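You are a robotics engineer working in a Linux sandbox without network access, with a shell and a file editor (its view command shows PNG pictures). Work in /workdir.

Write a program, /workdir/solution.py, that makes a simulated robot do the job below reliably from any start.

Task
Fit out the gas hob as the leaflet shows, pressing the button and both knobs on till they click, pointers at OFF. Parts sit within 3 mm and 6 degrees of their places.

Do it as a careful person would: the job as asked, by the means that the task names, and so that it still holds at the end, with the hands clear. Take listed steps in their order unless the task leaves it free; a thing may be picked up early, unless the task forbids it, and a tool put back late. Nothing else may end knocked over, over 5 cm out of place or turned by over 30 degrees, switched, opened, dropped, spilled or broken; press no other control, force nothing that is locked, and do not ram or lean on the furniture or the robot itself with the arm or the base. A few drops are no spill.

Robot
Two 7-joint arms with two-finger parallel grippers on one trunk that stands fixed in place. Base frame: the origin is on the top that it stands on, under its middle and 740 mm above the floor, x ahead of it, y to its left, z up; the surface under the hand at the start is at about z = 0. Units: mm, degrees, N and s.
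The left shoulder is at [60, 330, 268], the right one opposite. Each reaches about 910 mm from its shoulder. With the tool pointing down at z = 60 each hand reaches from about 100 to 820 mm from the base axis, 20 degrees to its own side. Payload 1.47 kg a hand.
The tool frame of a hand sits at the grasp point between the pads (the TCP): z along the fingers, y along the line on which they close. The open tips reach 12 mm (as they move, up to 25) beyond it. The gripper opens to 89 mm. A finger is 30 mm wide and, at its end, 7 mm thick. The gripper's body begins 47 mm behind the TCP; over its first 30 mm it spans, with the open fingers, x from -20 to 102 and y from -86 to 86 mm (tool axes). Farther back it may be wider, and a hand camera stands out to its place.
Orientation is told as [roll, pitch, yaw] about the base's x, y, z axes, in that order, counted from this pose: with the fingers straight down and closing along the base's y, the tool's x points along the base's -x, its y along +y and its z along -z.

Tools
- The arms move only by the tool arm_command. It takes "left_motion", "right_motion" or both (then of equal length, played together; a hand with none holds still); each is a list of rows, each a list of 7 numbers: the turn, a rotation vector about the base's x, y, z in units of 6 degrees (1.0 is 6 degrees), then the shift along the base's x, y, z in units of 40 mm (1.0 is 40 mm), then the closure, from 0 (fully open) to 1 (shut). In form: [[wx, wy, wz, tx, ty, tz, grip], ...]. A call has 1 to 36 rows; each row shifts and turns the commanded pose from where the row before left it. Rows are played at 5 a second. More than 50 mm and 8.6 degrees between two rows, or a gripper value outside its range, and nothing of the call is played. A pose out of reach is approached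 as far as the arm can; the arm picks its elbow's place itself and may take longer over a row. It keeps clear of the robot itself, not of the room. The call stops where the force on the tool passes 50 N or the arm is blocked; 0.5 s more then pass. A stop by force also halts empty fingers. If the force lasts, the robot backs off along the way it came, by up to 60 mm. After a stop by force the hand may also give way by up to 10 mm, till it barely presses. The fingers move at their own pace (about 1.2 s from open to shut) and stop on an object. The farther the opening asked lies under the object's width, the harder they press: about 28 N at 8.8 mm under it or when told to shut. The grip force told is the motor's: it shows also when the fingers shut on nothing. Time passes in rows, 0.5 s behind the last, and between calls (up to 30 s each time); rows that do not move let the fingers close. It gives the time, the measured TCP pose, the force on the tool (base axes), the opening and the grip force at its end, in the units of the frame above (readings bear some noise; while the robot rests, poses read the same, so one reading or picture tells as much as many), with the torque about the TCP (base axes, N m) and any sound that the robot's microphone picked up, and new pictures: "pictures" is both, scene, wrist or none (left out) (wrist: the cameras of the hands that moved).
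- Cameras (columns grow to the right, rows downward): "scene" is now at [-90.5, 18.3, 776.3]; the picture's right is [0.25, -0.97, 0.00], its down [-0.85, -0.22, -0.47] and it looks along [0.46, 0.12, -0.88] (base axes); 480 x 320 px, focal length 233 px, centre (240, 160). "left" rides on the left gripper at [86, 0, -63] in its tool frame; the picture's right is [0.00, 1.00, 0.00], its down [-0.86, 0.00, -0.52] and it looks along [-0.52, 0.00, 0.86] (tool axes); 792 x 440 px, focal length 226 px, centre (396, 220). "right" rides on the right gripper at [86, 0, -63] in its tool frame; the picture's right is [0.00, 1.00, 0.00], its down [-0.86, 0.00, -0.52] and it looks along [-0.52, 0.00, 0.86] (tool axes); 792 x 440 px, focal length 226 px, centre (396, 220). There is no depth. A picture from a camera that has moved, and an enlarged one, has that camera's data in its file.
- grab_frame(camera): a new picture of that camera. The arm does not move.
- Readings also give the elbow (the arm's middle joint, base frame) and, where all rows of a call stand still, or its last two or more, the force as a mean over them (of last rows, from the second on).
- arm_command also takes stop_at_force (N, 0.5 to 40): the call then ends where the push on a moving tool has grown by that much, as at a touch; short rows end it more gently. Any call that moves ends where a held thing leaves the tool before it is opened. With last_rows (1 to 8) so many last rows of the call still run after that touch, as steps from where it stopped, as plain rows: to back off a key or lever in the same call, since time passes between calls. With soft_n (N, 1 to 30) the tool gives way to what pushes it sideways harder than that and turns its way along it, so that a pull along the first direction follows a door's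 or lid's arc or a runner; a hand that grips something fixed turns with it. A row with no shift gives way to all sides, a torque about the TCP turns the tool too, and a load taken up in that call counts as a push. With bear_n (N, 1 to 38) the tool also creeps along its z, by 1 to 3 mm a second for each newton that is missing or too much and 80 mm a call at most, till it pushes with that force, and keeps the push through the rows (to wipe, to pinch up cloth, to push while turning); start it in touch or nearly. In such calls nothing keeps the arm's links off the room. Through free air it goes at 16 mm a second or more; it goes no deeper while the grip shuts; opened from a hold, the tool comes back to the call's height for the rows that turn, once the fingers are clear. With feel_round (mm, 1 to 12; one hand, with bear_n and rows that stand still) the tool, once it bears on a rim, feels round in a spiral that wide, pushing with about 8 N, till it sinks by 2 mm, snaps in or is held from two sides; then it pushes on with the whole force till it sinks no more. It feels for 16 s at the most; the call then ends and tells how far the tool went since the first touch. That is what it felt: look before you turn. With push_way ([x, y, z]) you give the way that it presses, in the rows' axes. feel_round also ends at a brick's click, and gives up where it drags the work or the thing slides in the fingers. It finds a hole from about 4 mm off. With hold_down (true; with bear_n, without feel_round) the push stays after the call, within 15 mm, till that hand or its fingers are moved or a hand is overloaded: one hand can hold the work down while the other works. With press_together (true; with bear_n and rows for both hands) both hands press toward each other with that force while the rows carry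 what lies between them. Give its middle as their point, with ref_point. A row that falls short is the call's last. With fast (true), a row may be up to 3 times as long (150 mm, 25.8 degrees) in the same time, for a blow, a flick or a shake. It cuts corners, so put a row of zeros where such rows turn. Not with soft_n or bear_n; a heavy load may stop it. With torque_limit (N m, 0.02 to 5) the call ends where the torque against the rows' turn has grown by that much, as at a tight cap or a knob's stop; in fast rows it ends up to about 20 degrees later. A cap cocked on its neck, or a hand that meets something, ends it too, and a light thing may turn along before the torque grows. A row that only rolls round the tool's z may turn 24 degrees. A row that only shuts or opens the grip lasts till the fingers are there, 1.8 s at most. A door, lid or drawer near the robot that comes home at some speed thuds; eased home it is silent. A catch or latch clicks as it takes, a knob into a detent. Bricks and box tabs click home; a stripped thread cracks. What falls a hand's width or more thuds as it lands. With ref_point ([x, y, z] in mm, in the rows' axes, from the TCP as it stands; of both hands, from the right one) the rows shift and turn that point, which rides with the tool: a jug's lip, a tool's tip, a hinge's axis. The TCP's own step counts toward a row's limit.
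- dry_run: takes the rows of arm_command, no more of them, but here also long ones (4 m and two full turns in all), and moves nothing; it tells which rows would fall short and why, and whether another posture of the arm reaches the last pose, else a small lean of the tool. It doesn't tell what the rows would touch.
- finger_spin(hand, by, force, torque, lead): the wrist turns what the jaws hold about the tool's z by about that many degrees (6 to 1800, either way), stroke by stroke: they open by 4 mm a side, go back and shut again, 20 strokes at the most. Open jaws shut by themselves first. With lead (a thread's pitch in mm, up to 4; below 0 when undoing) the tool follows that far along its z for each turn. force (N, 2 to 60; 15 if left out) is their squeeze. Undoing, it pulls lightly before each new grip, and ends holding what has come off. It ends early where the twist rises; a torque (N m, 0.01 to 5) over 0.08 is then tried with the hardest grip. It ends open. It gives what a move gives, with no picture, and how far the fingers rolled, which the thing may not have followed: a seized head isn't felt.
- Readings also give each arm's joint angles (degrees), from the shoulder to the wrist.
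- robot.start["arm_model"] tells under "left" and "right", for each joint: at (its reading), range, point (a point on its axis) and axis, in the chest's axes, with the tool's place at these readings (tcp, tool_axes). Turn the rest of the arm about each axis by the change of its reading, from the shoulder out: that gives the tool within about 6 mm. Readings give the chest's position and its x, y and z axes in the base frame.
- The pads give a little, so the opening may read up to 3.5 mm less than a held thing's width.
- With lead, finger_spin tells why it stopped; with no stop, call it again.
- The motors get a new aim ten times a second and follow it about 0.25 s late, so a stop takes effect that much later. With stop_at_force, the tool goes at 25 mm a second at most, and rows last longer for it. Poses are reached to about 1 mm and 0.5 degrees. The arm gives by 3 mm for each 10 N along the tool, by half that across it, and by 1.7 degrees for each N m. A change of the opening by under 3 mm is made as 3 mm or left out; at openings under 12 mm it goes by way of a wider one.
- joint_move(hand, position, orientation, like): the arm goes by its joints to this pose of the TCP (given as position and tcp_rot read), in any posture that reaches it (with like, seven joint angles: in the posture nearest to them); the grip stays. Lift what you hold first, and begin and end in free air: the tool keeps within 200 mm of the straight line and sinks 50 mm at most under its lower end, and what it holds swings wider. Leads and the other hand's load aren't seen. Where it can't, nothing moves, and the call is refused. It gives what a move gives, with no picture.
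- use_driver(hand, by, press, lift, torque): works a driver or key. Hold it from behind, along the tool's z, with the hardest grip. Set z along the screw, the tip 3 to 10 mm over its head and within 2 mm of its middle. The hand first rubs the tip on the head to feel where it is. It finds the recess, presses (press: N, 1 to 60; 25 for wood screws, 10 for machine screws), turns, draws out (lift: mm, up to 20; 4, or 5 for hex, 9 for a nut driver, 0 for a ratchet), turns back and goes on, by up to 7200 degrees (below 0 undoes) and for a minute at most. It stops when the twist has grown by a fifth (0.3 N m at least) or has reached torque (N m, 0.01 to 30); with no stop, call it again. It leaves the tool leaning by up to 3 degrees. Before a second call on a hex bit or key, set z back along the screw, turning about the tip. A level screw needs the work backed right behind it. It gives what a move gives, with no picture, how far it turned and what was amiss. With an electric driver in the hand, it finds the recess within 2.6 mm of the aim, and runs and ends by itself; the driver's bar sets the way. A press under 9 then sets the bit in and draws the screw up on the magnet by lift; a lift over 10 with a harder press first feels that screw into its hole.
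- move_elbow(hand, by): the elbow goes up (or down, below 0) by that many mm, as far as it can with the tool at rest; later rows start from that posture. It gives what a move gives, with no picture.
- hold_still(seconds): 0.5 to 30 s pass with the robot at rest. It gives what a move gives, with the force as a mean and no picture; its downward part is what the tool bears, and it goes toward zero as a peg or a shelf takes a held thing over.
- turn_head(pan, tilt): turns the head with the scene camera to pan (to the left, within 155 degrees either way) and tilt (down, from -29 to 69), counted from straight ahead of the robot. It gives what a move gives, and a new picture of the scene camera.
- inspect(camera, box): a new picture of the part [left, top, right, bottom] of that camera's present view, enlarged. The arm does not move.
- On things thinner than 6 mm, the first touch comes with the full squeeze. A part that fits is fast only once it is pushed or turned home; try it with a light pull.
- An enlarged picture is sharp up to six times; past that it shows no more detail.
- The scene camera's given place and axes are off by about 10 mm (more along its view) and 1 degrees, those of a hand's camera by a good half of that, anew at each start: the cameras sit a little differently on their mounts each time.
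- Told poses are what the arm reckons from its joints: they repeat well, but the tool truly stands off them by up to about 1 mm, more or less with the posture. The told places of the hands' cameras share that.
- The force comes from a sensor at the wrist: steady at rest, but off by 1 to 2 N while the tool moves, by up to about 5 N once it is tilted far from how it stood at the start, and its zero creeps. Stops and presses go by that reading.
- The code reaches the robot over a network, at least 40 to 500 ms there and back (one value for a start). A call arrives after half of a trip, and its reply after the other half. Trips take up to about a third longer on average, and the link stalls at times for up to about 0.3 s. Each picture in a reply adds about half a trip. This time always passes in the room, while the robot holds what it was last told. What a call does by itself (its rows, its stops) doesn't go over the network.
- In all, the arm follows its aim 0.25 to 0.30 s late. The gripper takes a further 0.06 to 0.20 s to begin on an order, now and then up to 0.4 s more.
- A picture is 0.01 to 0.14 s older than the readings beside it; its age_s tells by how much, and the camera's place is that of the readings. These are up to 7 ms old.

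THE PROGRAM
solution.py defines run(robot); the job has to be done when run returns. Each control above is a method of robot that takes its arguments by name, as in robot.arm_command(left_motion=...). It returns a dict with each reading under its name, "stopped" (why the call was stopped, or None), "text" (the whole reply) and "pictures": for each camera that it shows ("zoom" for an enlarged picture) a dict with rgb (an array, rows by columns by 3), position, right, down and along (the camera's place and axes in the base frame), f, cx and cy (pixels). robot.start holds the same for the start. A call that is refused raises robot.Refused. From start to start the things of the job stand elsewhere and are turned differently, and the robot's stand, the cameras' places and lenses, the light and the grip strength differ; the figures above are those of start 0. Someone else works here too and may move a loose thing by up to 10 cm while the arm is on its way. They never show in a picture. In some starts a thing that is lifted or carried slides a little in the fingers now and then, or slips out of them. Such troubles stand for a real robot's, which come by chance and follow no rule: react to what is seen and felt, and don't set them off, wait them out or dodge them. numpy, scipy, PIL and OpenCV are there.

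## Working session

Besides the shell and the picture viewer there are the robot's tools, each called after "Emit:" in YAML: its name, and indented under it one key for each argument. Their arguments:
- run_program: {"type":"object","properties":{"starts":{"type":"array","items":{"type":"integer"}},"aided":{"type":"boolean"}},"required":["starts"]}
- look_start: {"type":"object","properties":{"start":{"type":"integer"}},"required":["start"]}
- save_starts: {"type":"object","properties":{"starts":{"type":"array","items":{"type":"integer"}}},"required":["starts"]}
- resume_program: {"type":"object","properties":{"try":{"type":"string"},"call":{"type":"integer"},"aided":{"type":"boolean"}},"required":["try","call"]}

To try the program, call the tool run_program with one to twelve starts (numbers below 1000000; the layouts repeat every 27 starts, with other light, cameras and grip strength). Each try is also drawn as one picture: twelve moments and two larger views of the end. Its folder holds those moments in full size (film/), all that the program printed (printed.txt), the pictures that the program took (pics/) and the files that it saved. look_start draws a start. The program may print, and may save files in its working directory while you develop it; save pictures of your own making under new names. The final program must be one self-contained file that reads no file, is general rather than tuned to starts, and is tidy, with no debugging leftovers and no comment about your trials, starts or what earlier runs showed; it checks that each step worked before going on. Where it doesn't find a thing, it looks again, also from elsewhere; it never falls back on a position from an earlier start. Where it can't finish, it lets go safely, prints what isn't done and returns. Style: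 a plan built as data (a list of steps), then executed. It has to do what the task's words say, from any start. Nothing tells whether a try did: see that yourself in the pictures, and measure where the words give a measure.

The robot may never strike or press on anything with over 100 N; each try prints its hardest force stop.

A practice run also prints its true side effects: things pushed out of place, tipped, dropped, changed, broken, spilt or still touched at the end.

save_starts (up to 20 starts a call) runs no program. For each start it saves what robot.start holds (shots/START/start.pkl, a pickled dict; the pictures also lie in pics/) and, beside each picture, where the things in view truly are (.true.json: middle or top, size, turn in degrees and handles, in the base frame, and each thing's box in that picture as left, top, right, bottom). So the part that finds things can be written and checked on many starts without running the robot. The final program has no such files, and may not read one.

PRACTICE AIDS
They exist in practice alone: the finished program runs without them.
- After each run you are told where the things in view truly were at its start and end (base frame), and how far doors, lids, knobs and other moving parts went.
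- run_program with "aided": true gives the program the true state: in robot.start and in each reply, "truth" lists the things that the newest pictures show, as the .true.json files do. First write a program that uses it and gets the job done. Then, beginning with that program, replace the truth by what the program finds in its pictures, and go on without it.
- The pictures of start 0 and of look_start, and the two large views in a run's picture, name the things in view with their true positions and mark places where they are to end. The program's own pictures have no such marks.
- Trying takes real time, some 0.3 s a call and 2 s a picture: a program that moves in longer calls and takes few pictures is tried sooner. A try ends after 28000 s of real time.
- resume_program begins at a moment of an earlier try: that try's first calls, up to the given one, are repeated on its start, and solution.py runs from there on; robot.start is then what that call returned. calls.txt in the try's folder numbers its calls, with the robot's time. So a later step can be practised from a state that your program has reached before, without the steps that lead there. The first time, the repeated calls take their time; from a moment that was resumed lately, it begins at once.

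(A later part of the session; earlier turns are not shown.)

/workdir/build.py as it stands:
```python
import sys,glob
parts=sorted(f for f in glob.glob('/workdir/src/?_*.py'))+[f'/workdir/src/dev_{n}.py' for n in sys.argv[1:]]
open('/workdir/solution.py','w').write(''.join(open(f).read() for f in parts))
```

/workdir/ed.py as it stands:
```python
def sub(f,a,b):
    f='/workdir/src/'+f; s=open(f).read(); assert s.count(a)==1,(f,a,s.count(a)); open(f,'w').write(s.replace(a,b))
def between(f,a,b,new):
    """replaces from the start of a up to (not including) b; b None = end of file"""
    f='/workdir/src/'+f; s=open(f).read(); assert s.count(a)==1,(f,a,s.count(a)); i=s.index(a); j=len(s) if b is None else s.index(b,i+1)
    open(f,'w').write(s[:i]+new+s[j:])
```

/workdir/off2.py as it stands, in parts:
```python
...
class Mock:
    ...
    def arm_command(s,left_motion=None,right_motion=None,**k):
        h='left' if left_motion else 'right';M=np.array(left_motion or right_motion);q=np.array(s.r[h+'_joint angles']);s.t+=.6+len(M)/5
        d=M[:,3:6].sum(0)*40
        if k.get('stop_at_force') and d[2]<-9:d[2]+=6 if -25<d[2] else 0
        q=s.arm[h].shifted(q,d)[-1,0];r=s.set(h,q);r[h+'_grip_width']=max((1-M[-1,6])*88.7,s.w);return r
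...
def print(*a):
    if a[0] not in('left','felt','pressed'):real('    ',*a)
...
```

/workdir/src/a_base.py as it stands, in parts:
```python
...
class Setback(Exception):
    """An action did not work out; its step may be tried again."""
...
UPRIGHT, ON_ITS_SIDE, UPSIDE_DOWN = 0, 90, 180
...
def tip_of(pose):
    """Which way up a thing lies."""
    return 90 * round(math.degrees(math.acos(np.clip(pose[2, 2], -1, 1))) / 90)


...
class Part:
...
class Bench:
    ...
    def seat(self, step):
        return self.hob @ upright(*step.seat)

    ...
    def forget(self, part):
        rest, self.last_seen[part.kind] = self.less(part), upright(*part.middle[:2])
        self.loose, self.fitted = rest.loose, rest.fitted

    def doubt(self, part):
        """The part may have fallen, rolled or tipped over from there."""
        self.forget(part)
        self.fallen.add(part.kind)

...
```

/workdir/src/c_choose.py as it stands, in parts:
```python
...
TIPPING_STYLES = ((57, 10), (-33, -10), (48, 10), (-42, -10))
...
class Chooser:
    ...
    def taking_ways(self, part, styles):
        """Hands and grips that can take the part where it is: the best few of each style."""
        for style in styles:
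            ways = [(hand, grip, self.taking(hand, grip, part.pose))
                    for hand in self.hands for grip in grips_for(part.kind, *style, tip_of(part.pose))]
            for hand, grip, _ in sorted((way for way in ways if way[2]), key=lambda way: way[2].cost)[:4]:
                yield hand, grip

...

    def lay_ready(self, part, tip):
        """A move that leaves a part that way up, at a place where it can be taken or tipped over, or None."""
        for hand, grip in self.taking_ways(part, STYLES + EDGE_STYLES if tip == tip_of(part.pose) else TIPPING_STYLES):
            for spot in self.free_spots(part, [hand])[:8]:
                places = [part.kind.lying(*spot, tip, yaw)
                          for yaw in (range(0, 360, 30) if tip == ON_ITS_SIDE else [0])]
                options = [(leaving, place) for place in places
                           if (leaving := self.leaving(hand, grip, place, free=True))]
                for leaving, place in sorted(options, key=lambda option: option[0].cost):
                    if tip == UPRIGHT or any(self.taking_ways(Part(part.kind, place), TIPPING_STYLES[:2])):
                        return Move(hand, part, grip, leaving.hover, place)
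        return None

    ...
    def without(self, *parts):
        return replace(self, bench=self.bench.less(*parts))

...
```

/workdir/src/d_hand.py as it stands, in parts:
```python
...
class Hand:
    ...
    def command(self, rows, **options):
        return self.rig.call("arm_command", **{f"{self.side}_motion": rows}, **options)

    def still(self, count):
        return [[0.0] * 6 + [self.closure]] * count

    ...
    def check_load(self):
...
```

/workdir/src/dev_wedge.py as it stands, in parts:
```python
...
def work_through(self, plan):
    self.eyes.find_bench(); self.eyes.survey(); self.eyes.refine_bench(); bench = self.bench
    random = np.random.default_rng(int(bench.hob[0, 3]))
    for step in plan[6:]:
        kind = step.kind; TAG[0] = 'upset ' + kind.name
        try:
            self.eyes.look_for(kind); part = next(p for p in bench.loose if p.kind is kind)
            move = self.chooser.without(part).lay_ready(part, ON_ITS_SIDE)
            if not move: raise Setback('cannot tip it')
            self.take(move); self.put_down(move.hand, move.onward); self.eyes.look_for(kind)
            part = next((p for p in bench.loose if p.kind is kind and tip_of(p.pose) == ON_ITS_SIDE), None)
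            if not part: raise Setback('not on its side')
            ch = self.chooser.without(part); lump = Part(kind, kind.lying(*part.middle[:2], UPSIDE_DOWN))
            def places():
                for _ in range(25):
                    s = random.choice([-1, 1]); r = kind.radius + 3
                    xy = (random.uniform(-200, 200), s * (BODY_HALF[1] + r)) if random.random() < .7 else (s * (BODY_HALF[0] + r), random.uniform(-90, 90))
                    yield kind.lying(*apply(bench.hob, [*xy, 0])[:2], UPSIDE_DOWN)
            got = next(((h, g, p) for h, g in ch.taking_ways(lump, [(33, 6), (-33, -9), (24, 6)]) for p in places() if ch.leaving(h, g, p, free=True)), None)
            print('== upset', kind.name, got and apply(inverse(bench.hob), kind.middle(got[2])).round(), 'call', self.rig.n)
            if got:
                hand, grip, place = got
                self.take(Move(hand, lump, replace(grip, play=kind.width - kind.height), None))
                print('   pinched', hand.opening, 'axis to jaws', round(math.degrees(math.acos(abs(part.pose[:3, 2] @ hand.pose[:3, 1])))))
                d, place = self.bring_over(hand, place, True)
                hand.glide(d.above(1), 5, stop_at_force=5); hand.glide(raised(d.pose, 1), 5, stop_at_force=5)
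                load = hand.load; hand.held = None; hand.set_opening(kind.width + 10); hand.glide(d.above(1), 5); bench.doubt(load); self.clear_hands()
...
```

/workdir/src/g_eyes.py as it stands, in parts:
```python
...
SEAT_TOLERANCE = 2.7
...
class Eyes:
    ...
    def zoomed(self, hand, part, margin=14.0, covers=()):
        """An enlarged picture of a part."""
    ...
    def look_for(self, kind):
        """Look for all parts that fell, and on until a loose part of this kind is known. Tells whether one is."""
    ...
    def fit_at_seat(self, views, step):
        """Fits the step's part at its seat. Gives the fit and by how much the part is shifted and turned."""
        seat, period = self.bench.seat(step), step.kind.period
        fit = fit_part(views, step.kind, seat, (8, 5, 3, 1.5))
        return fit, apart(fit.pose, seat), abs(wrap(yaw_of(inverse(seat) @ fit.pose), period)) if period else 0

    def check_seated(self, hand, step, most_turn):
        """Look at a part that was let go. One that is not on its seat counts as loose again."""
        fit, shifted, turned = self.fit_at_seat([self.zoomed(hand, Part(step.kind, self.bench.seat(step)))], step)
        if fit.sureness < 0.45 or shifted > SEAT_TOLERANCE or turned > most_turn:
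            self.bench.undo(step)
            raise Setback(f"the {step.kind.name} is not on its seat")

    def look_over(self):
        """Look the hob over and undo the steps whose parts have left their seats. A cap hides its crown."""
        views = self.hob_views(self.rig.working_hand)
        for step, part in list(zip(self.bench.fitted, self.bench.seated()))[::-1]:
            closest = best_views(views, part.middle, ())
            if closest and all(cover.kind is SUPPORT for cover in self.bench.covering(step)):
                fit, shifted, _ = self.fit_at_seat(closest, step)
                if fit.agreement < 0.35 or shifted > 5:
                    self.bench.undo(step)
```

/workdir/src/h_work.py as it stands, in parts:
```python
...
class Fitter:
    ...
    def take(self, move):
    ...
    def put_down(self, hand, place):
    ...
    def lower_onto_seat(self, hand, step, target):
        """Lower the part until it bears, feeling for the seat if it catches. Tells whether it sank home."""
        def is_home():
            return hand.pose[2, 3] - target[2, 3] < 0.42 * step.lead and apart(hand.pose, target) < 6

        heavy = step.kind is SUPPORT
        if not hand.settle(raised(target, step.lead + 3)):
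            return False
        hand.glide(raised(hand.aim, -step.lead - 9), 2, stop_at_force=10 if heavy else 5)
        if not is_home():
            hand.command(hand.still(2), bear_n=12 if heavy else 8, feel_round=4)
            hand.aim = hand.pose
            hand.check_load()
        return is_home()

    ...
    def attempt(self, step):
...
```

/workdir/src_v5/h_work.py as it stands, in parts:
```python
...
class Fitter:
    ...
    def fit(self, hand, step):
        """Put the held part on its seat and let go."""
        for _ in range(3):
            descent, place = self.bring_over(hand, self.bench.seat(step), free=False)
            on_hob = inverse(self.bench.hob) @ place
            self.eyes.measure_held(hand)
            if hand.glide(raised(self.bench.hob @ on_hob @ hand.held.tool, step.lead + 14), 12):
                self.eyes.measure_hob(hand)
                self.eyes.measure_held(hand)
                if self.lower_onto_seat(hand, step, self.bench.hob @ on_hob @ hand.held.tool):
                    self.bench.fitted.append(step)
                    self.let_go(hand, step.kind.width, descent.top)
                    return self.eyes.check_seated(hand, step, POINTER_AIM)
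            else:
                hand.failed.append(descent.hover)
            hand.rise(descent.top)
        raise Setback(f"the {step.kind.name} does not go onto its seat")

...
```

```bash
cd /workdir && python3 - <<'EOF'
from ed import *
sub('h_work.py','''        if not is_home():
            hand.command(hand.still(2), bear_n=12 if heavy else 8, feel_round=4)
            hand.aim = hand.pose
            hand.check_load()
''','''        for feeling in ({}, {"feel_round": 4}):
            if not is_home():
                hand.command(hand.still(4), bear_n=12 if heavy else 8, **feeling)
                hand.aim = hand.pose
                hand.check_load()
''')
between('g_eyes.py','    def check_seated(','    def look_over(','''    def check_seated(self, hand, step, most_turn):
        """Look at a part that was let go. One that is not on its seat, or is turned, counts as loose again."""
        part = Part(step.kind, self.bench.seat(step))
        fit, shifted, turned = self.fit_at_seat([self.zoomed(hand, part)], step)
        if fit.sureness < 0.45 or shifted > SEAT_TOLERANCE:
            self.bench.doubt(part)
            raise Setback(f"the {step.kind.name} is not on its seat")
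        if turned > most_turn:
            self.bench.forget(part)
            self.bench.loose.append(Part(step.kind, fit.pose, is_confirmed=True))
            raise Setback(f"the {step.kind.name} is turned on its seat")

''')
sub('dev_wedge.py',"[(33, 6), (-33, -9), (24, 6)]","[(24, -8), (-24, 8), (-33, 6), (24, -12), (-24, 12)]")
sub('dev_wedge.py','''            move = self.chooser.without(part).lay_ready(part, ON_ITS_SIDE)
            if not move: raise Setback('cannot tip it')
            self.take(move); self.put_down(move.hand, move.onward); self.eyes.look_for(kind)
''','''            for _ in range(3):
                move = self.chooser.without(part).lay_ready(part, ON_ITS_SIDE)
                if not move: raise Setback('cannot tip it')
                self.take(move); self.put_down(move.hand, move.onward); self.eyes.look_for(kind); part = bench.loose[-1]
                if tip_of(part.pose) == ON_ITS_SIDE: break
''')
sub('dev_wedge.py',"    for step in plan[6:]:\n","    for _ in range(3):\n        if plan[6] not in bench.fitted: self.attempt(plan[6])\n    for step in plan[7:]:\n")
EOF
python3 build.py log wedge
```

```text
(no output)
```

Emit:
run_program:
  starts: [18,0,14,21]
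  aided: true

```text
start 18: the program ran to its end; ended at 987 s after 429 calls; force stops 0; side effects: none; picture: runs/045_start18/film.png
truly, at the start (base frame, mm): gas hob middle [330.0, 271.0, 33.0], turned -94.0 degrees; large burner crown middle [506.0, 355.0, 10.0], turned 96.0 degrees; large burner cap middle [109.0, 648.0, 8.0], turned 10.0 degrees; pan support middle [410.0, 643.0, 24.0], turned 84.0 degrees; small burner crown middle [117.0, 194.0, 10.0], turned 20.0 degrees; small burner cap middle [204.0, -84.0, 8.0], turned 47.0 degrees; pan support middle [506.0, -97.0, 24.0], turned 11.0 degrees; hob knob middle [176.0, 456.0, 12.0], turned -157.0 degrees; hob knob middle [160.0, 1.0, 12.0], turned -129.0 degrees; spark button middle [368.0, -157.0, 9.0], turned -122.0 degrees; gas hob leaflet middle [678.0, 285.0, 133.0], turned -95.0 degrees
truly, at the end (base frame, mm): gas hob middle [330.0, 271.0, 33.0], turned -94.0 degrees; large burner crown middle [506.0, 355.0, 10.0], turned 96.0 degrees; large burner cap middle [109.0, 648.0, 8.0], turned 10.0 degrees; pan support middle [410.0, 643.0, 24.0], turned 84.0 degrees; small burner crown middle [117.0, 194.0, 10.0], turned 20.0 degrees; small burner cap middle [204.0, -84.0, 8.0], turned 47.0 degrees; pan support middle [506.0, -97.0, 24.0], turned 11.0 degrees; hob knob middle [308.0, -48.0, 18.0], turned 150.0 degrees; hob knob middle [388.0, 83.0, 56.0], turned -94.0 degrees; spark button middle [368.0, -157.0, 9.0], turned -122.0 degrees

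start 0: the program ran to its end; ended at 1188 s after 579 calls; force stops 0; side effects: none; picture: runs/045_start0/film.png
truly, at the start (base frame, mm): gas hob middle [306.0, 206.0, 33.0], turned -89.0 degrees; large burner crown middle [173.0, 491.0, 10.0], turned -77.0 degrees; large burner cap middle [315.0, 646.0, 8.0], turned 74.0 degrees; pan support middle [492.0, 572.0, 24.0], turned 42.0 degrees; small burner crown middle [127.0, -104.0, 10.0], turned 141.0 degrees; small burner cap middle [113.0, -200.0, 8.0], turned -56.0 degrees; pan support middle [399.0, -222.0, 24.0], turned 4.0 degrees; hob knob middle [393.0, -72.0, 12.0], turned 6.0 degrees; spark button middle [234.0, -216.0, 9.0], turned 167.0 degrees; gas hob leaflet middle [661.0, 216.0, 133.0], turned -90.0 degrees
truly, at the end (base frame, mm): gas hob middle [306.0, 206.0, 33.0], turned -89.0 degrees; large burner cap middle [315.0, 646.0, 8.0], turned 74.0 degrees; pan support middle [492.0, 572.0, 24.0], turned 42.0 degrees; small burner crown middle [127.0, -104.0, 10.0], turned 141.0 degrees; small burner cap middle [113.0, -200.0, 8.0], turned -56.0 degrees; pan support middle [399.0, -222.0, 24.0], turned 4.0 degrees; hob knob middle [306.0, 23.0, 56.0], turned -89.0 degrees; hob knob middle [380.0, 24.0, 56.0], turned -89.0 degrees; spark button middle [234.0, 22.0, 53.0], turned -72.0 degrees

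start 14: the program ran to its end; ended at 931 s after 453 calls; force stops 0; side effects: none; picture: runs/045_start14/film.png
truly, at the start (base frame, mm): gas hob middle [294.0, 253.0, 33.0], turned -85.0 degrees; large burner crown middle [98.0, 540.0, 10.0], turned -78.0 degrees; large burner cap middle [133.0, 664.0, 8.0], turned 104.0 degrees; pan support middle [308.0, 588.0, 24.0], turned -85.0 degrees; small burner crown middle [93.0, -195.0, 10.0], turned 97.0 degrees; small burner cap middle [80.0, 103.0, 8.0], turned -80.0 degrees; pan support middle [418.0, -136.0, 24.0], turned 42.0 degrees; hob knob middle [335.0, 732.0, 12.0], turned 36.0 degrees; hob knob middle [98.0, -41.0, 12.0], turned -55.0 degrees; spark button middle [264.0, -53.0, 9.0], turned -71.0 degrees; gas hob leaflet middle [546.0, 257.0, 133.0], turned -84.0 degrees
truly, at the end (base frame, mm): gas hob middle [294.0, 253.0, 33.0], turned -85.0 degrees; pan support middle [308.0, 588.0, 24.0], turned -85.0 degrees; small burner crown middle [93.0, -195.0, 10.0], turned 97.0 degrees; small burner cap middle [80.0, 103.0, 8.0], turned -80.0 degrees; pan support middle [418.0, -136.0, 24.0], turned 42.0 degrees; hob knob middle [383.0, 77.0, 56.0], turned -84.0 degrees; hob knob middle [309.0, 70.0, 56.0], turned -85.0 degrees; spark button middle [237.0, 64.0, 53.0], turned 48.0 degrees; gas hob leaflet middle [546.0, 257.0, 133.0], turned -84.0 degrees

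start 21: the program ran to its end; ended at 1140 s after 559 calls; force stops 0; side effects: none; picture: runs/045_start21/film.png
truly, at the start (base frame, mm): gas hob middle [431.0, -316.0, 33.0], turned 60.0 degrees; large burner crown middle [103.0, -190.0, 10.0], turned -65.0 degrees; large burner cap middle [351.0, -74.0, 8.0], turned 127.0 degrees; pan support middle [301.0, 163.0, 24.0], turned -40.0 degrees; small burner crown middle [727.0, -504.0, 10.0], turned 58.0 degrees; small burner cap middle [482.0, -636.0, 8.0], turned -178.0 degrees; pan support middle [820.0, -374.0, 24.0], turned -122.0 degrees; hob knob middle [237.0, -171.0, 12.0], turned 114.0 degrees; hob knob middle [660.0, -435.0, 12.0], turned -169.0 degrees; spark button middle [580.0, -543.0, 9.0], turned 53.0 degrees; gas hob leaflet middle [686.0, -22.0, 133.0], turned -45.0 degrees
truly, at the end (base frame, mm): gas hob middle [431.0, -316.0, 33.0], turned 60.0 degrees; large burner crown middle [103.0, -190.0, 10.0], turned -65.0 degrees; large burner cap middle [351.0, -74.0, 8.0], turned 127.0 degrees; pan support middle [301.0, 163.0, 24.0], turned -40.0 degrees; small burner crown middle [727.0, -504.0, 10.0], turned 58.0 degrees; small burner cap middle [482.0, -636.0, 8.0], turned -178.0 degrees; pan support middle [820.0, -374.0, 24.0], turned -122.0 degrees; hob knob middle [460.0, -121.0, 56.0], turned 60.0 degrees; hob knob middle [524.0, -158.0, 56.0], turned 60.0 degrees; spark button middle [552.0, -550.0, 11.0], turned -120.0 degrees
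```

```bash
cd /workdir && for d in runs/045_*; do echo "#### $d"; grep -v -e 'on seat True' -e 'home True' -e SLID -e scout -e 'Not done' $d/out.txt | cut -c1-150 | head -60; done
```

```text
#### runs/045_start0
hob [305.9 206.4] -89.2 leaflet [663.  216.2] parts 9 [-1.8 -0.7  1.4 -0.2  0.4  0.7] [-0.6  1.6  6.9  0.   0.5  0.3]
== rear knob, pointer at OFF call 53 t 102.3 pic 17
   move left 0 [393. -72.  12.]  
   75 139.4 arm_command left [380.0, 25.3, 77.4] [0.2, 0.5, 136.3] w 36.0 the left went: [-0.9, 1.4, -9.1] stopped in row 4 (left hand): it sank and b
   83 154.7 arm_command left [380.1, 23.7, 93.4] [0.2, 0.1, 136.2] w 0.0 stopped in row 20 (left hand): touch; 
   85 161.2 arm_command left [380.8, 23.7, 92.4] [0.0, 0.1, 136.3] w 0.0 heard: snap stopped in row 24 (left hand): touch; 
   close [154. 620.] pic 35 3 -> [153. 620.  18.] t90 0.96 ((153.0, 620.0, 18.0), 90) 0s
== upset knob [-169.  121.   12.] call 121
   PINCH 41.5
   pinched 41.5 axis to jaws 60
== front knob, pointer at OFF call 136 t 257.9 pic 36
   close [423. 378.] pic 41 3 -> [423. 377.  18.] t90 0.95 ((424.0, 377.0, 18.0), 90) 1s
   move left 12 [423. 377.  12.] (array([298., 519.]), 180)  TILT 180
   PINCH 36.5
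   close [296. 518.] pic 47 3 -> [296. 518.  18.] t90 0.88 ((296.0, 519.0, 18.0), 90) 0s
   move left -33 [296. 518.  18.] (array([298., 519.]), 0)  TILT 90
   close [300. 518.] pic 53 3 -> [299. 518.  12.] t0 0.78 ((300.0, 518.0, 12.0), 0) 0s
   move left 0 [299. 518.  12.]  
   227 438.1 arm_command left [305.6, 24.7, 78.1] [0.3, 1.2, 136.2] w 36.0 the left went: [-0.7, 1.4, -8.9] stopped in row 4 (left hand): it sank and 
   235 453.4 arm_command left [305.8, 23.7, 92.4] [0.5, 0.6, 136.2] w 0.0 heard: snap stopped in row 20 (left hand): touch; 
   REFUSED 261 joint_move {'hand': 'right', 'position': [270.0, -113.0, 118.0], 'orientation': [-0.0, -32.0, -179.0], 'like': [83.0, -1.0, -49.0, 137.
   close [ 267. -117.] pic 72 3 -> [ 267. -117.    9.] t180 0.84 ((267.0, -117.0, 9.0), 180) 0s
   close [ 244. -149.] pic 78 3 -> [ 244. -149.    9.] t0 0.82 ((244.0, -149.0, 9.0), 0) 1s
   close [ 213. -151.] pic 88 3 -> [ 213. -151.   11.] t90 0.85 ((213.0, -151.0, 11.0), 90) 0s
== upset spark button [228.   3.   9.] call 377
   PINCH 22.3
   pinched 22.3 axis to jaws 74
== spark button call 403 t 800.8 pic 89
   close [313. -22.] pic 94 3 -> [313. -21.  11.] t90 0.80 ((313.0, -22.0, 11.0), 90) 1s
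   move left 24 [313. -21.   9.] (array([ 248., -113.]), 180)  TILT 180
   PINCH 22.3
   close [ 250. -112.] pic 100 3 -> [ 250. -112.   11.] t90 0.93 ((250.0, -112.0, 11.0), 90) 0s
   move left 0 [ 250. -112.   11.] (array([ 248., -122.]), 90)  TILT 90
   close [ 247. -114.] pic 106 3 -> [ 247. -114.   11.] t90 0.91 ((247.0, -114.0, 11.0), 90) 0s
   move left 0 [ 247. -114.   11.] (array([ 248., -122.]), 90)  TILT 90
   close [ 247. -114.] pic 112 3 -> [ 247. -114.   11.] t90 0.92 ((247.0, -114.0, 11.0), 90) 0s
   move left 0 [ 247. -114.   11.] (array([ 248., -122.]), 90)  TILT 90
   close [ 247. -113.] pic 118 3 -> [ 248. -113.   11.] t89 0.90 ((247.0, -114.0, 11.0), 90) 0s
   move left 47 [ 248. -113.   11.] (array([ 248., -113.]), 0)  TILT 89
   close [ 247. -113.] pic 124 3 -> [ 247. -113.    9.] t0 0.84 ((247.0, -113.0, 9.0), 0) 0s
   move left 0 [ 247. -113.    9.]  
   576 1185.8 arm_command left [234.5, 22.7, 86.2] [-0.1, -0.1, 120.9] w 0.0 heard: snap stopped in row 16 (left hand): touch; 
real s 1615 cpu 206
#### runs/045_start14
hob [293.9 252.2] -84.8 leaflet [546.3 256.1] parts 9 [-1.8  2.4 -1.4 -0.1  1.   0.7] [-3.5 -0.9  3.2  0.1 -0.1 -0.5]
== rear knob, pointer at OFF call 54 t 109.1 pic 17
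   move left 0 [334. 733.  12.]  
   81 155.1 arm_command left [382.3, 77.7, 75.7] [0.1, 0.9, 140.8] w 35.6 the left went: [-1.3, 1.0, -9.3] stopped in row 4 (left hand): it sank and b
   89 170.9 arm_command left [382.5, 76.3, 92.9] [0.0, 0.4, 140.8] w 0.0 heard: snap stopped in row 19 (left hand): touch; 
   close [ 187. -157.] pic 35 3 -> [ 186. -157.   12.] t180 0.88 0s
   close [178. -94.] pic 41 3 -> [178. -94.  12.] t180 0.88 ((179.0, -94.0, 12.0), 180) 0s
   close [ 168. -114.] pic 47 3 -> [ 168. -114.   18.] t89 0.97 ((168.0, -114.0, 18.0), 90) 0s
== upset knob [  71. -121.   12.] call 212
   PINCH 36.9
   pinched 36.9 axis to jaws 76
   CARRY edge 253.0 z 180.0 lean 25 len 388.0 of 267.0 legs 1
== front knob, pointer at OFF call 229 t 475.3 pic 48
   close [183. 169.] pic 53 3 -> [183. 169.  18.] t89 1.00 ((183.0, 169.0, 18.0), 90) 1s
   move left 56 [183. 169.  18.] (array([ 168., -111.]), 0)  TILT 89
   CARRY edge 257.0 z 214.0 lean 0 len 658.0 of 276.0 legs 3
   close [ 168. -108.] pic 59 3 -> [ 168. -108.   12.] t0 0.86 ((168.0, -108.0, 12.0), 0) 0s
   move left 0 [ 168. -108.   12.]  
   309 635.7 arm_command left [309.3, 70.3, 92.8] [-0.2, 0.0, -99.7] w 0.0 heard: snap stopped in row 19 (left hand): touch; 
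   close [227. -70.] pic 78 3 -> [228. -70.  11.] t90 0.94 ((228.0, -70.0, 11.0), 90) 0s
== upset spark button [228. -61.   9.] call 342
   PINCH 21.6
   pinched 21.6 axis to jaws 85
== spark button call 356 t 731.3 pic 79
   close [254.  18.] pic 84 3 -> [254.  18.  11.] t90 0.89 ((254.0, 18.0, 11.0), 90) 1s
   move left 24 [254.  18.   9.] (array([236., -73.]), 180)  TILT 180
   PINCH 22.1
   close [236. -73.] pic 90 3 -> [236. -73.  11.] t90 0.88 ((236.0, -73.0, 11.0), 90) 0s
   move left 57 [236. -73.  11.] (array([236., -73.]), 0)  TILT 90
   close [237. -71.] pic 96 3 -> [237. -71.   9.] t0 0.90 ((237.0, -71.0, 9.0), 0) 0s
   move left 0 [237. -71.   9.]  
   444 918.3 arm_command left [237.2, 64.5, 76.2] [0.0, 1.4, 125.7] w 21.6 the left went: [-1.1, 1.2, -5.7] stopped in row 4 (left hand): it sank and 
   450 928.0 arm_command left [238.0, 62.3, 87.1] [0.0, 1.4, 125.7] w 0.0 heard: snap stopped in row 15 (left hand): touch; 
real s 1293 cpu 129
#### runs/045_start18
hob [330.2 270.8] -94.4 leaflet [680.7 284.6] parts 9 [12.3 -3.2  9.4 -0.  -0.5  0.1] [-2.5  7.8 -5.1  0.6  0.   0. ]
== rear knob, pointer at OFF call 54 t 105.1 pic 17
   move left 0 [159.   0.  12.]  
   76 138.1 arm_command left [387.6, 83.4, 77.4] [-0.2, 1.0, 145.3] w 36.0 the left went: [-1.6, 0.6, -9.0] stopped in row 4 (left hand): it sank and 
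   84 152.4 arm_command left [388.4, 82.4, 93.6] [-0.2, 0.7, 145.3] w 0.0 stopped in row 19 (left hand): touch; 
   86 158.6 arm_command left [388.0, 82.8, 92.7] [-0.3, 0.9, 145.3] w 0.0 heard: snap stopped in row 24 (left hand): touch; 
   close [249. 619.] pic 35 3 -> [249. 619.  12.] t180 0.88 0s
   close [218. 627.] pic 41 3 -> [217. 627.  18.] t90 0.90 ((217.0, 627.0, 18.0), 90) 0s
== upset knob [236.  58.  12.] call 148
   PINCH 40.4
   pinched 40.4 axis to jaws 45
== front knob, pointer at OFF call 165 t 307.3 pic 42
   close [373.  25.] pic 47 3 -> [374.  24.  18.] t90 0.87 ((388.0, 83.0, 56.0), 0) ((373.0, 25.0, 18.0), 90) 1s
   move left 0 [374.  24.  12.] (array([308., -48.]), 180)  TILT 180
   PINCH 24.0
   close [310. -56.] pic 53 3 -> [310. -55.  18.] t90 1.00 ((310.0, -55.0, 18.0), 90) 0s
   move right 0 [310. -55.  18.] (array([302., -59.]), 90)  TILT 90
   close [310. -50.] pic 59 3 -> [310. -50.  18.] t90 0.96 ((310.0, -50.0, 18.0), 90) 0s
   move right 0 [310. -50.  18.] (array([302., -59.]), 90)  TILT 90
   close [308. -48.] pic 65 3 -> [308. -48.  18.] t90 0.99 ((308.0, -48.0, 18.0), 90) 0s
   move right 0 [308. -48.  18.] (array([302., -59.]), 90)  TILT 90
   close [308. -48.] pic 71 3 -> [307. -48.  18.] t90 0.99 ((308.0, -48.0, 18.0), 90) 0s
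   move right 0 [307. -48.  18.] (array([302., -59.]), 90)  TILT 90
   close [308. -48.] pic 77 3 -> [308. -48.  18.] t90 0.99 ((308.0, -48.0, 18.0), 90) 0s
   move right 0 [308. -48.  18.] (array([302., -59.]), 90)  TILT 90
   close [306. -47.] pic 83 3 -> [306. -47.  18.] t90 0.97 ((306.0, -47.0, 18.0), 90) 0s
   move right 0 [306. -47.  18.] (array([302., -59.]), 90)  TILT 90
   close [307. -48.] pic 89 3 -> [307. -48.  18.] t90 0.94 ((308.0, -48.0, 18.0), 90) 0s
   move right 0 [307. -48.  18.] (array([302., -59.]), 90)  TILT 90
   close [310. -50.] pic 95 3 -> [310. -50.  18.] t90 0.94 ((310.0, -50.0, 18.0), 90) 0s
   move right 0 [310. -50.  18.] (array([302., -59.]), 90)  TILT 90
   close [309. -48.] pic 101 3 -> [309. -48.  18.] t90 0.95 ((309.0, -48.0, 18.0), 90) 0s
   move right 0 [309. -48.  18.] (array([302., -59.]), 90)  TILT 90
HARNESS LIMIT
real s 1382 cpu 242
#### runs/045_start21
hob [ 431.5 -315.8] 60.4 leaflet [686.9 -18.4] parts 9 [-0.1  1.1 -0.1 -0.5  0.4 -0.1] [-2.1 -2.2  6.  -0.3 -0.3 -0.3]
== rear knob, pointer at OFF call 51 t 91.9 pic 17
   move left 0 [ 235. -172.   12.]  
   74 125.1 arm_command left [458.1, -119.4, 77.3] [-0.7, 1.8, 106.0] w 36.0 the left went: [-0.9, 1.6, -9.1] stopped in row 4 (left hand): it sank an
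   80 134.5 arm_command left [460.5, -120.2, 92.2] [-0.7, 1.7, 106.0] w 0.0 heard: snap stopped in row 20 (left hand): touch; 
   103 171.9 joint_move right [635.3, -440.7, 124.3] [0.2, -33.0, 119.9] w 0.0 heard: thud stopped (right hand): the held thing left the tool; the com
SETBACK the knob slipped out of the fingers
== front knob, pointer at OFF call 104 t 172.7 pic 30
   close [ 568. -317.] pic 35 3 -> [ 569. -317.   12.] t180 0.88 ((568.0, -317.0, 12.0), 180) 1s
   move right 12 [ 569. -317.   12.] (array([ 626., -376.]), 180)  TILT 180
   close [ 627. -377.] pic 41 3 -> [ 627. -377.   12.] t180 0.88 ((627.0, -377.0, 12.0), 180) 0s
   move right 57 [ 627. -377.   12.] (array([ 632., -366.]), 90)  TILT 180
   close [ 607. -415.] pic 47 3 -> [ 607. -415.   12.] t180 0.88 ((606.0, -415.0, 12.0), 180) 0s
   move right 57 [ 607. -415.   12.] (array([ 632., -436.]), 90)  TILT 180
   close [ 595. -379.] pic 53 3 -> [ 595. -379.   12.] t180 0.88 0s
   move right 57 [ 595. -379.   12.] (array([ 632., -366.]), 90)  TILT 180
   close [ 630. -374.] pic 59 3 -> [ 630. -374.   18.] t90 0.92 ((630.0, -374.0, 18.0), 90) 0s
   move right 57 [ 630. -374.   18.] (array([ 626., -376.]), 0)  TILT 90
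   close [ 625. -376.] pic 65 3 -> [ 625. -376.   12.] t0 0.89 ((625.0, -376.0, 12.0), 0) 0s
   move right 0 [ 625. -376.   12.]  
   279 545.2 arm_command right [524.8, -157.7, 93.3] [0.0, 0.3, -164.6] w 0.0 stopped in row 21 (right hand): touch; 
   281 551.8 arm_command right [524.4, -157.8, 92.2] [0.0, 0.0, -164.6] w 0.0 heard: snap stopped in row 26 (right hand): touch; 
   296 569.4 arm_command right [591.2, -532.3, 119.3] [0.2, 57.0, 45.4] w 0.0 heard: thud stopped in row 8 (right hand): the held thing left the tool;
SETBACK the spark button slipped out of the fingers
== spark button call 297 t 570.2 pic 78
   close [ 564. -551.] pic 83 3 -> [ 564. -551.    9.] t180 0.89 ((564.0, -551.0, 9.0), 180) 0s
   move right 57 [ 564. -551.    9.] (array([ 560., -554.]), 90)  TILT 180
   close [ 553. -552.] pic 89 3 -> [ 553. -552.   11.] t90 0.88 ((553.0, -552.0, 11.0), 90) 1s
   move right 0 [ 553. -552.   11.] (array([ 560., -554.]), 90)  TILT 90
   close [ 551. -551.] pic 95 3 -> [ 551. -551.   11.] t90 0.88 ((551.0, -551.0, 11.0), 90) 0s
   move right 0 [ 551. -551.   11.] (array([ 560., -554.]), 90)  TILT 90
   close [ 552. -551.] pic 101 3 -> [ 552. -551.   11.] t90 0.92 ((552.0, -551.0, 11.0), 90) 0s
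   move right 0 [ 552. -551.   11.] (array([ 560., -554.]), 90)  TILT 90
   close [ 554. -550.] pic 107 3 -> [ 553. -549.   11.] t90 0.90 ((553.0, -550.0, 11.0), 90) 0s
   move right 0 [ 553. -549.   11.] (array([ 560., -554.]), 90)  TILT 90
   close [ 551. -552.] pic 113 3 -> [ 551. -552.   11.] t90 0.92 ((551.0, -552.0, 11.0), 90) 0s
   move right 0 [ 551. -552.   11.] (array([ 560., -554.]), 90)  TILT 90
   close [ 552. -551.] pic 119 3 -> [ 552. -550.   11.] t90 0.91 ((552.0, -550.0, 11.0), 90) 0s
   move right 0 [ 552. -550.   11.] (array([ 560., -554.]), 90)  TILT 90
   close [ 553. -550.] pic 125 3 -> [ 553. -550.   11.] t90 0.87 ((553.0, -550.0, 11.0), 90) 0s
   move right 0 [ 553. -550.   11.] (array([ 560., -554.]), 90)  TILT 90
   close [ 552. -550.] pic 131 3 -> [ 552. -550.   11.] t90 0.90 ((553.0, -550.0, 11.0), 90) 0s
   move right 0 [ 552. -550.   11.] (array([ 560., -554.]), 90)  TILT 90
   close [ 553. -550.] pic 137 3 -> [ 553. -550.   11.] t90 0.90 ((553.0, -550.0, 11.0), 90) 0s
   move right 0 [ 553. -550.   11.] (array([ 560., -554.]), 90)  TILT 90
HARNESS LIMIT
real s 1652 cpu 194
```

```bash
cd /workdir && python3 - <<'EOF'
from ed import *
sub('c_choose.py','''                    if tip == UPRIGHT or any(self.taking_ways(Part(part.kind, place), TIPPING_STYLES[:2])):
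''','''                    if tip == UPRIGHT or self.can_tip(Part(part.kind, place)):
''')
sub('c_choose.py','''    def lay_ready(self, part, tip):''','''    def can_tip(self, part):
        """Whether a hand can take the part so as to tip it toward upright: one on its side from its top end."""
        return any(tip_of(part.pose) == UPSIDE_DOWN or grip.tool[Z, Z] < 0
                   for _, grip in self.taking_ways(part, TIPPING_STYLES[:2]))

    def lay_ready(self, part, tip):''')
EOF
awk '{printf "%s:%s ", $1,substr($4,1,1)} NR%30==0{print ""}' runs/045_start21/calls.txt | sed -n 4,7p
cat > solution.py <<'EOF'
def run(robot):
    def show(r):
        print([l for l in r['text'].split('\n') if l.startswith(('right_pos','right_tcp','right_wrist_f','right_grip','stop','heard'))])
        r=robot.grab_frame(camera='right');s=robot.grab_frame(camera='scene')
        print({(tuple(t['centre']),t['tilt'],t['yaw']) for t in r['truth']+s['truth'] if 'knob' in t['name']})
    show(robot.start)
    show(robot.arm_command(right_motion=[[0]*6+[1-46/88.7]]))
    show(robot.hold_still(seconds=1))
    show(robot.arm_command(right_motion=[[0]*5+[.5,1-46/88.7]]))
    show(robot.arm_command(right_motion=[[0]*5+[.5,1-46/88.7]]*3))
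EOF
```

```text
91:j 92:j 93:g 94:a 95:a 96:g 97:a 98:a 99:a 100:i 101:a 102:i 103:j 104:a 105:a 106:j 107:i 108:j 109:i 110:j 111:i 112:j 113:i 114:j 115:i 116:j 117:i 118:a 119:j 120:a 
121:a 122:a 123:a 124:a 125:a 126:a 127:a 128:j 129:a 130:a 131:a 132:a 133:j 134:i 135:j 136:i 137:j 138:i 139:j 140:i 141:j 142:i 143:j 144:i 145:a 146:j 147:a 148:a 149:a 150:a 
151:a 152:a 153:j 154:j 155:j 156:a 157:a 158:a 159:a 160:j 161:i 162:j 163:i 164:j 165:i 166:j 167:i 168:j 169:i 170:j 171:i 172:a 173:j 174:j 175:a 176:a 177:a 178:a 179:a 180:a 
181:j 182:a 183:a 184:a 185:a 186:j 187:i 188:j 189:i 190:j 191:i 192:j 193:i 194:j 195:i 196:j 197:i 198:a 199:j 200:j 201:a 202:a 203:a 204:a 205:a 206:a 207:j 208:j 209:j 210:a 
```

```bash
cd /workdir && python3 build.py && python3 lint.py && wc -l solution.py src/*.py && diff <(cat final_v5.py) solution.py | head -400
```

```text
never loaded: ['_', '__init__', '__post_init__']
2294 lines; longest 120
['    def into_the_open(self, part):', '            return self.lay_ready(part, ON_ITS_SIDE) or self.into_the_open(part)', '            return self.relay(ways, part) or self.into_the_open(part)', '        return first(self.without(part).into_the_open(part) for part in parts)']
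  2294 solution.py
   364 src/a_base.py
   369 src/b_arm.py
   241 src/c_choose.py
   209 src/d_hand.py
    36 src/dev_dry.py
    36 src/dev_flip.py
    81 src/dev_log.py
    17 src/dev_res.py
     5 src/dev_room.py
    35 src/dev_scatter.py
     4 src/dev_surv.py
    37 src/dev_tuck.py
    46 src/dev_wedge.py
   124 src/e_view.py
   477 src/f_find.py
   256 src/g_eyes.py
   254 src/h_work.py
  4885 total
300,302c300,302
<         """The loose parts that lie on the hob or lean on it."""
<         return [part for part in self.loose if part.block.top > PLATE_Z + 10
<                 and self.hob_blocks()[0].sideways(part.middle) < part.kind.radius]
---
>         """The loose parts that lie on the hob, lean on it or are tucked under its plate."""
>         return [part for part in self.loose if self.hob_blocks()[0].sideways(part.middle) < part.kind.radius
>                 and (part.kind is not SUPPORT or part.block.top > PLATE_Z + 10)]
314,315c314,318
<         return replace(self, loose=[part for part in self.loose if part not in parts], fitted=[
<             step for step in self.fitted if not any(np.allclose(part.pose, self.seat(step)) for part in parts)])
---
>         def stays(other):
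>             return not any(part.kind is other.kind and norm((part.middle - other.middle)[:2]) < 0.1 for part in parts)
> 
>         return replace(self, loose=list(filter(stays, self.loose)),
>                        fitted=[step for step, part in zip(self.fitted, self.seated()) if stays(part)])
740a744,745
> # These hold with the pads' very edge, for a part that lies where no other grip gets at it.
> EDGE_STYLES = tuple(itertools.product((24, -24, 18, -18, 12, -12, 6, -6, 0), (12, -12)))
748a754
>     play: float = 0.0       # by how much the part may prove wider or narrower between the fingers
875a882,886
>     def can_tip(self, part):
>         """Whether a hand can take the part so as to tip it toward upright: one on its side from its top end."""
>         return any(tip_of(part.pose) == UPSIDE_DOWN or grip.tool[Z, Z] < 0
>                    for _, grip in self.taking_ways(part, TIPPING_STYLES[:2]))
> 
878c889
<         for hand, grip in self.taking_ways(part, STYLES if tip == tip_of(part.pose) else TIPPING_STYLES):
---
>         for hand, grip in self.taking_ways(part, STYLES + EDGE_STYLES if tip == tip_of(part.pose) else TIPPING_STYLES):
885c896
<                     if tip == UPRIGHT or any(self.taking_ways(Part(part.kind, place), TIPPING_STYLES[:2])):
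---
>                     if tip == UPRIGHT or self.can_tip(Part(part.kind, place)):
888a900,908
>     def into_the_open(self, part):
>         """A move that lays a part ready as it lies, or None. One on its side may be pinched from any quarter."""
>         kind, move = part.kind, self.lay_ready(part, tip_of(part.pose))
>         if move or tip_of(part.pose) != ON_ITS_SIDE:
>             return move
>         stand_in = Part(kind, kind.lying(*part.middle[:2], UPSIDE_DOWN, floor=part.lowest))
>         move = self.lay_ready(stand_in, UPSIDE_DOWN)
>         return move and replace(move, grip=replace(move.grip, play=kind.width - kind.height))
> 
912c932
<             return self.lay_ready(part, ON_ITS_SIDE) or self.lay_ready(part, UPSIDE_DOWN)
---
>             return self.lay_ready(part, ON_ITS_SIDE) or self.into_the_open(part)
914c934
<             return self.relay(ways, part) or self.lay_ready(part, ON_ITS_SIDE)
---
>             return self.relay(ways, part) or self.into_the_open(part)
932c952
<         return first(self.without(part).lay_ready(part, tip_of(part.pose)) for part in parts)
---
>         return first(self.without(part).into_the_open(part) for part in parts)
936c956,958
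<         others = self.bench.less(part).loose + [other for other in self.bench.seated() if other.kind is SUPPORT]
---
>         others = self.bench.less(part).loose
>         if part in self.bench.astray_on_hob():
>             others += [other for other in self.bench.seated() if other.kind is SUPPORT]
1154,1155c1176,1178
<         if self.held and ("left the tool" in str(self.rig.readings.get("stopped"))
<                           or self.opening < min(self.held.kind.width - 5, self.held.kind.width * 0.7)):
---
>         grip = self.held
>         if grip and ("left the tool" in str(self.rig.readings.get("stopped"))
>                      or self.opening + grip.play < min(grip.kind.width - 5, grip.kind.width * 0.7)):
1725,1726c1748,1749
<         """Whether the fit is not one of a known part, and sinks into neither the bench nor the hob."""
<         corners = apply(fit.pose, np.vstack(self.shape.solids))
---
>         """Whether the fit is not one of a known part, and sinks into nothing."""
>         corners, (_, body, leaflet) = apply(fit.pose, np.vstack(self.shape.solids)), self.blocks
1729c1752,1753
<         return (corners[:, 2].min() > -3 and self.bench.hob_blocks()[1].distance(corners).min() > -1
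---
>         solids = [leaflet] + [part.block for part in self.bench.seated() if part.kind is not SUPPORT]
>         return (corners[:, 2].min() > -3 and body.distance(corners).min() > -1
1731,1732c1755
<                 and all(part.block.distance(corners).min() > -6
<                         for part in self.bench.seated() if part.kind is not SUPPORT))
---
>                 and all(solid.distance(corners).min() > -6 for solid in solids))
1886c1909
<             if fit.agreement > 0.55 and bench.leaflet is not None:
---
>             if fit.agreement > (0.45 if bench.fitted else 0.55) and bench.leaflet is not None:
1996,1999c2019,2023
<         """Look at a part that was let go. One that is not on its seat counts as loose again."""
<         fit, shifted, turned = self.fit_at_seat([self.zoomed(hand, Part(step.kind, self.bench.seat(step)))], step)
<         if fit.sureness < 0.45 or shifted > SEAT_TOLERANCE or turned > most_turn:
<             self.bench.undo(step)
---
>         """Look at a part that was let go. One that is not on its seat, or is turned, counts as loose again."""
>         part = Part(step.kind, self.bench.seat(step))
>         fit, shifted, turned = self.fit_at_seat([self.zoomed(hand, part)], step)
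>         if fit.sureness < 0.45 or shifted > SEAT_TOLERANCE:
>             self.bench.doubt(part)
2000a2025,2028
>         if turned > most_turn:
>             self.bench.forget(part)
>             self.bench.loose.append(Part(step.kind, fit.pose, is_confirmed=True))
>             raise Setback(f"the {step.kind.name} is turned on its seat")
2072c2100
<         if not there or abs(hand.opening - kind.width) > 4.5:
---
>         if not there or abs(hand.opening - kind.width) > 4.5 + move.grip.play:
2083c2111
<         hand.held = Grip(part.kind, inverse(part.pose) @ hand.pose)
---
>         hand.held = replace(move.grip, tool=inverse(part.pose) @ hand.pose)
2148,2151c2176,2180
<         if not is_home():
<             hand.command(hand.still(2), bear_n=12 if heavy else 8, feel_round=4)
<             hand.aim = hand.pose
<             hand.check_load()
---
>         for feeling in ({}, {"feel_round": 4}):
>             if not is_home():
>                 hand.command(hand.still(4), bear_n=12 if heavy else 8, **feeling)
>                 hand.aim = hand.pose
>                 hand.check_load()
2153a2183,2200
>     def aim_at(self, hand, on_hob, descent):
>         """The tool's pose for a place on the hob, or None if the part has slid too far for this way down."""
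>         self.eyes.measure_held(hand)
>         target = self.bench.hob @ on_hob @ hand.held.tool
>         return target if apart(target, descent.pose) < 8 and angle_between(target, descent.pose) < 3.5 else None
> 
>     def come_down(self, hand, step, on_hob, descent):
>         """Bring the held part down onto its seat in two stages, measuring each time. Tells whether it is home."""
>         target = self.aim_at(hand, on_hob, descent)
>         if target is None:
>             return False
>         if not hand.glide(raised(target, step.lead + 14), 12):
>             hand.failed.append(descent.hover)
>             return False
>         self.eyes.measure_hob(hand)
>         target = self.aim_at(hand, on_hob, descent)
>         return target is not None and self.lower_onto_seat(hand, step, target)
> 
2156c2203
<         for _ in range(3):
---
>         for _ in range(4):
2158,2168c2205,2208
<             on_hob = inverse(self.bench.hob) @ place
<             self.eyes.measure_held(hand)
<             if hand.glide(raised(self.bench.hob @ on_hob @ hand.held.tool, step.lead + 14), 12):
<                 self.eyes.measure_hob(hand)
<                 self.eyes.measure_held(hand)
<                 if self.lower_onto_seat(hand, step, self.bench.hob @ on_hob @ hand.held.tool):
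<                     self.bench.fitted.append(step)
<                     self.let_go(hand, step.kind.width, descent.top)
<                     return self.eyes.check_seated(hand, step, POINTER_AIM)
<             else:
<                 hand.failed.append(descent.hover)
---
>             if self.come_down(hand, step, inverse(self.bench.hob) @ place, descent):
>                 self.bench.fitted.append(step)
>                 self.let_go(hand, step.kind.width, descent.top)
>                 return self.eyes.check_seated(hand, step, POINTER_AIM)
```

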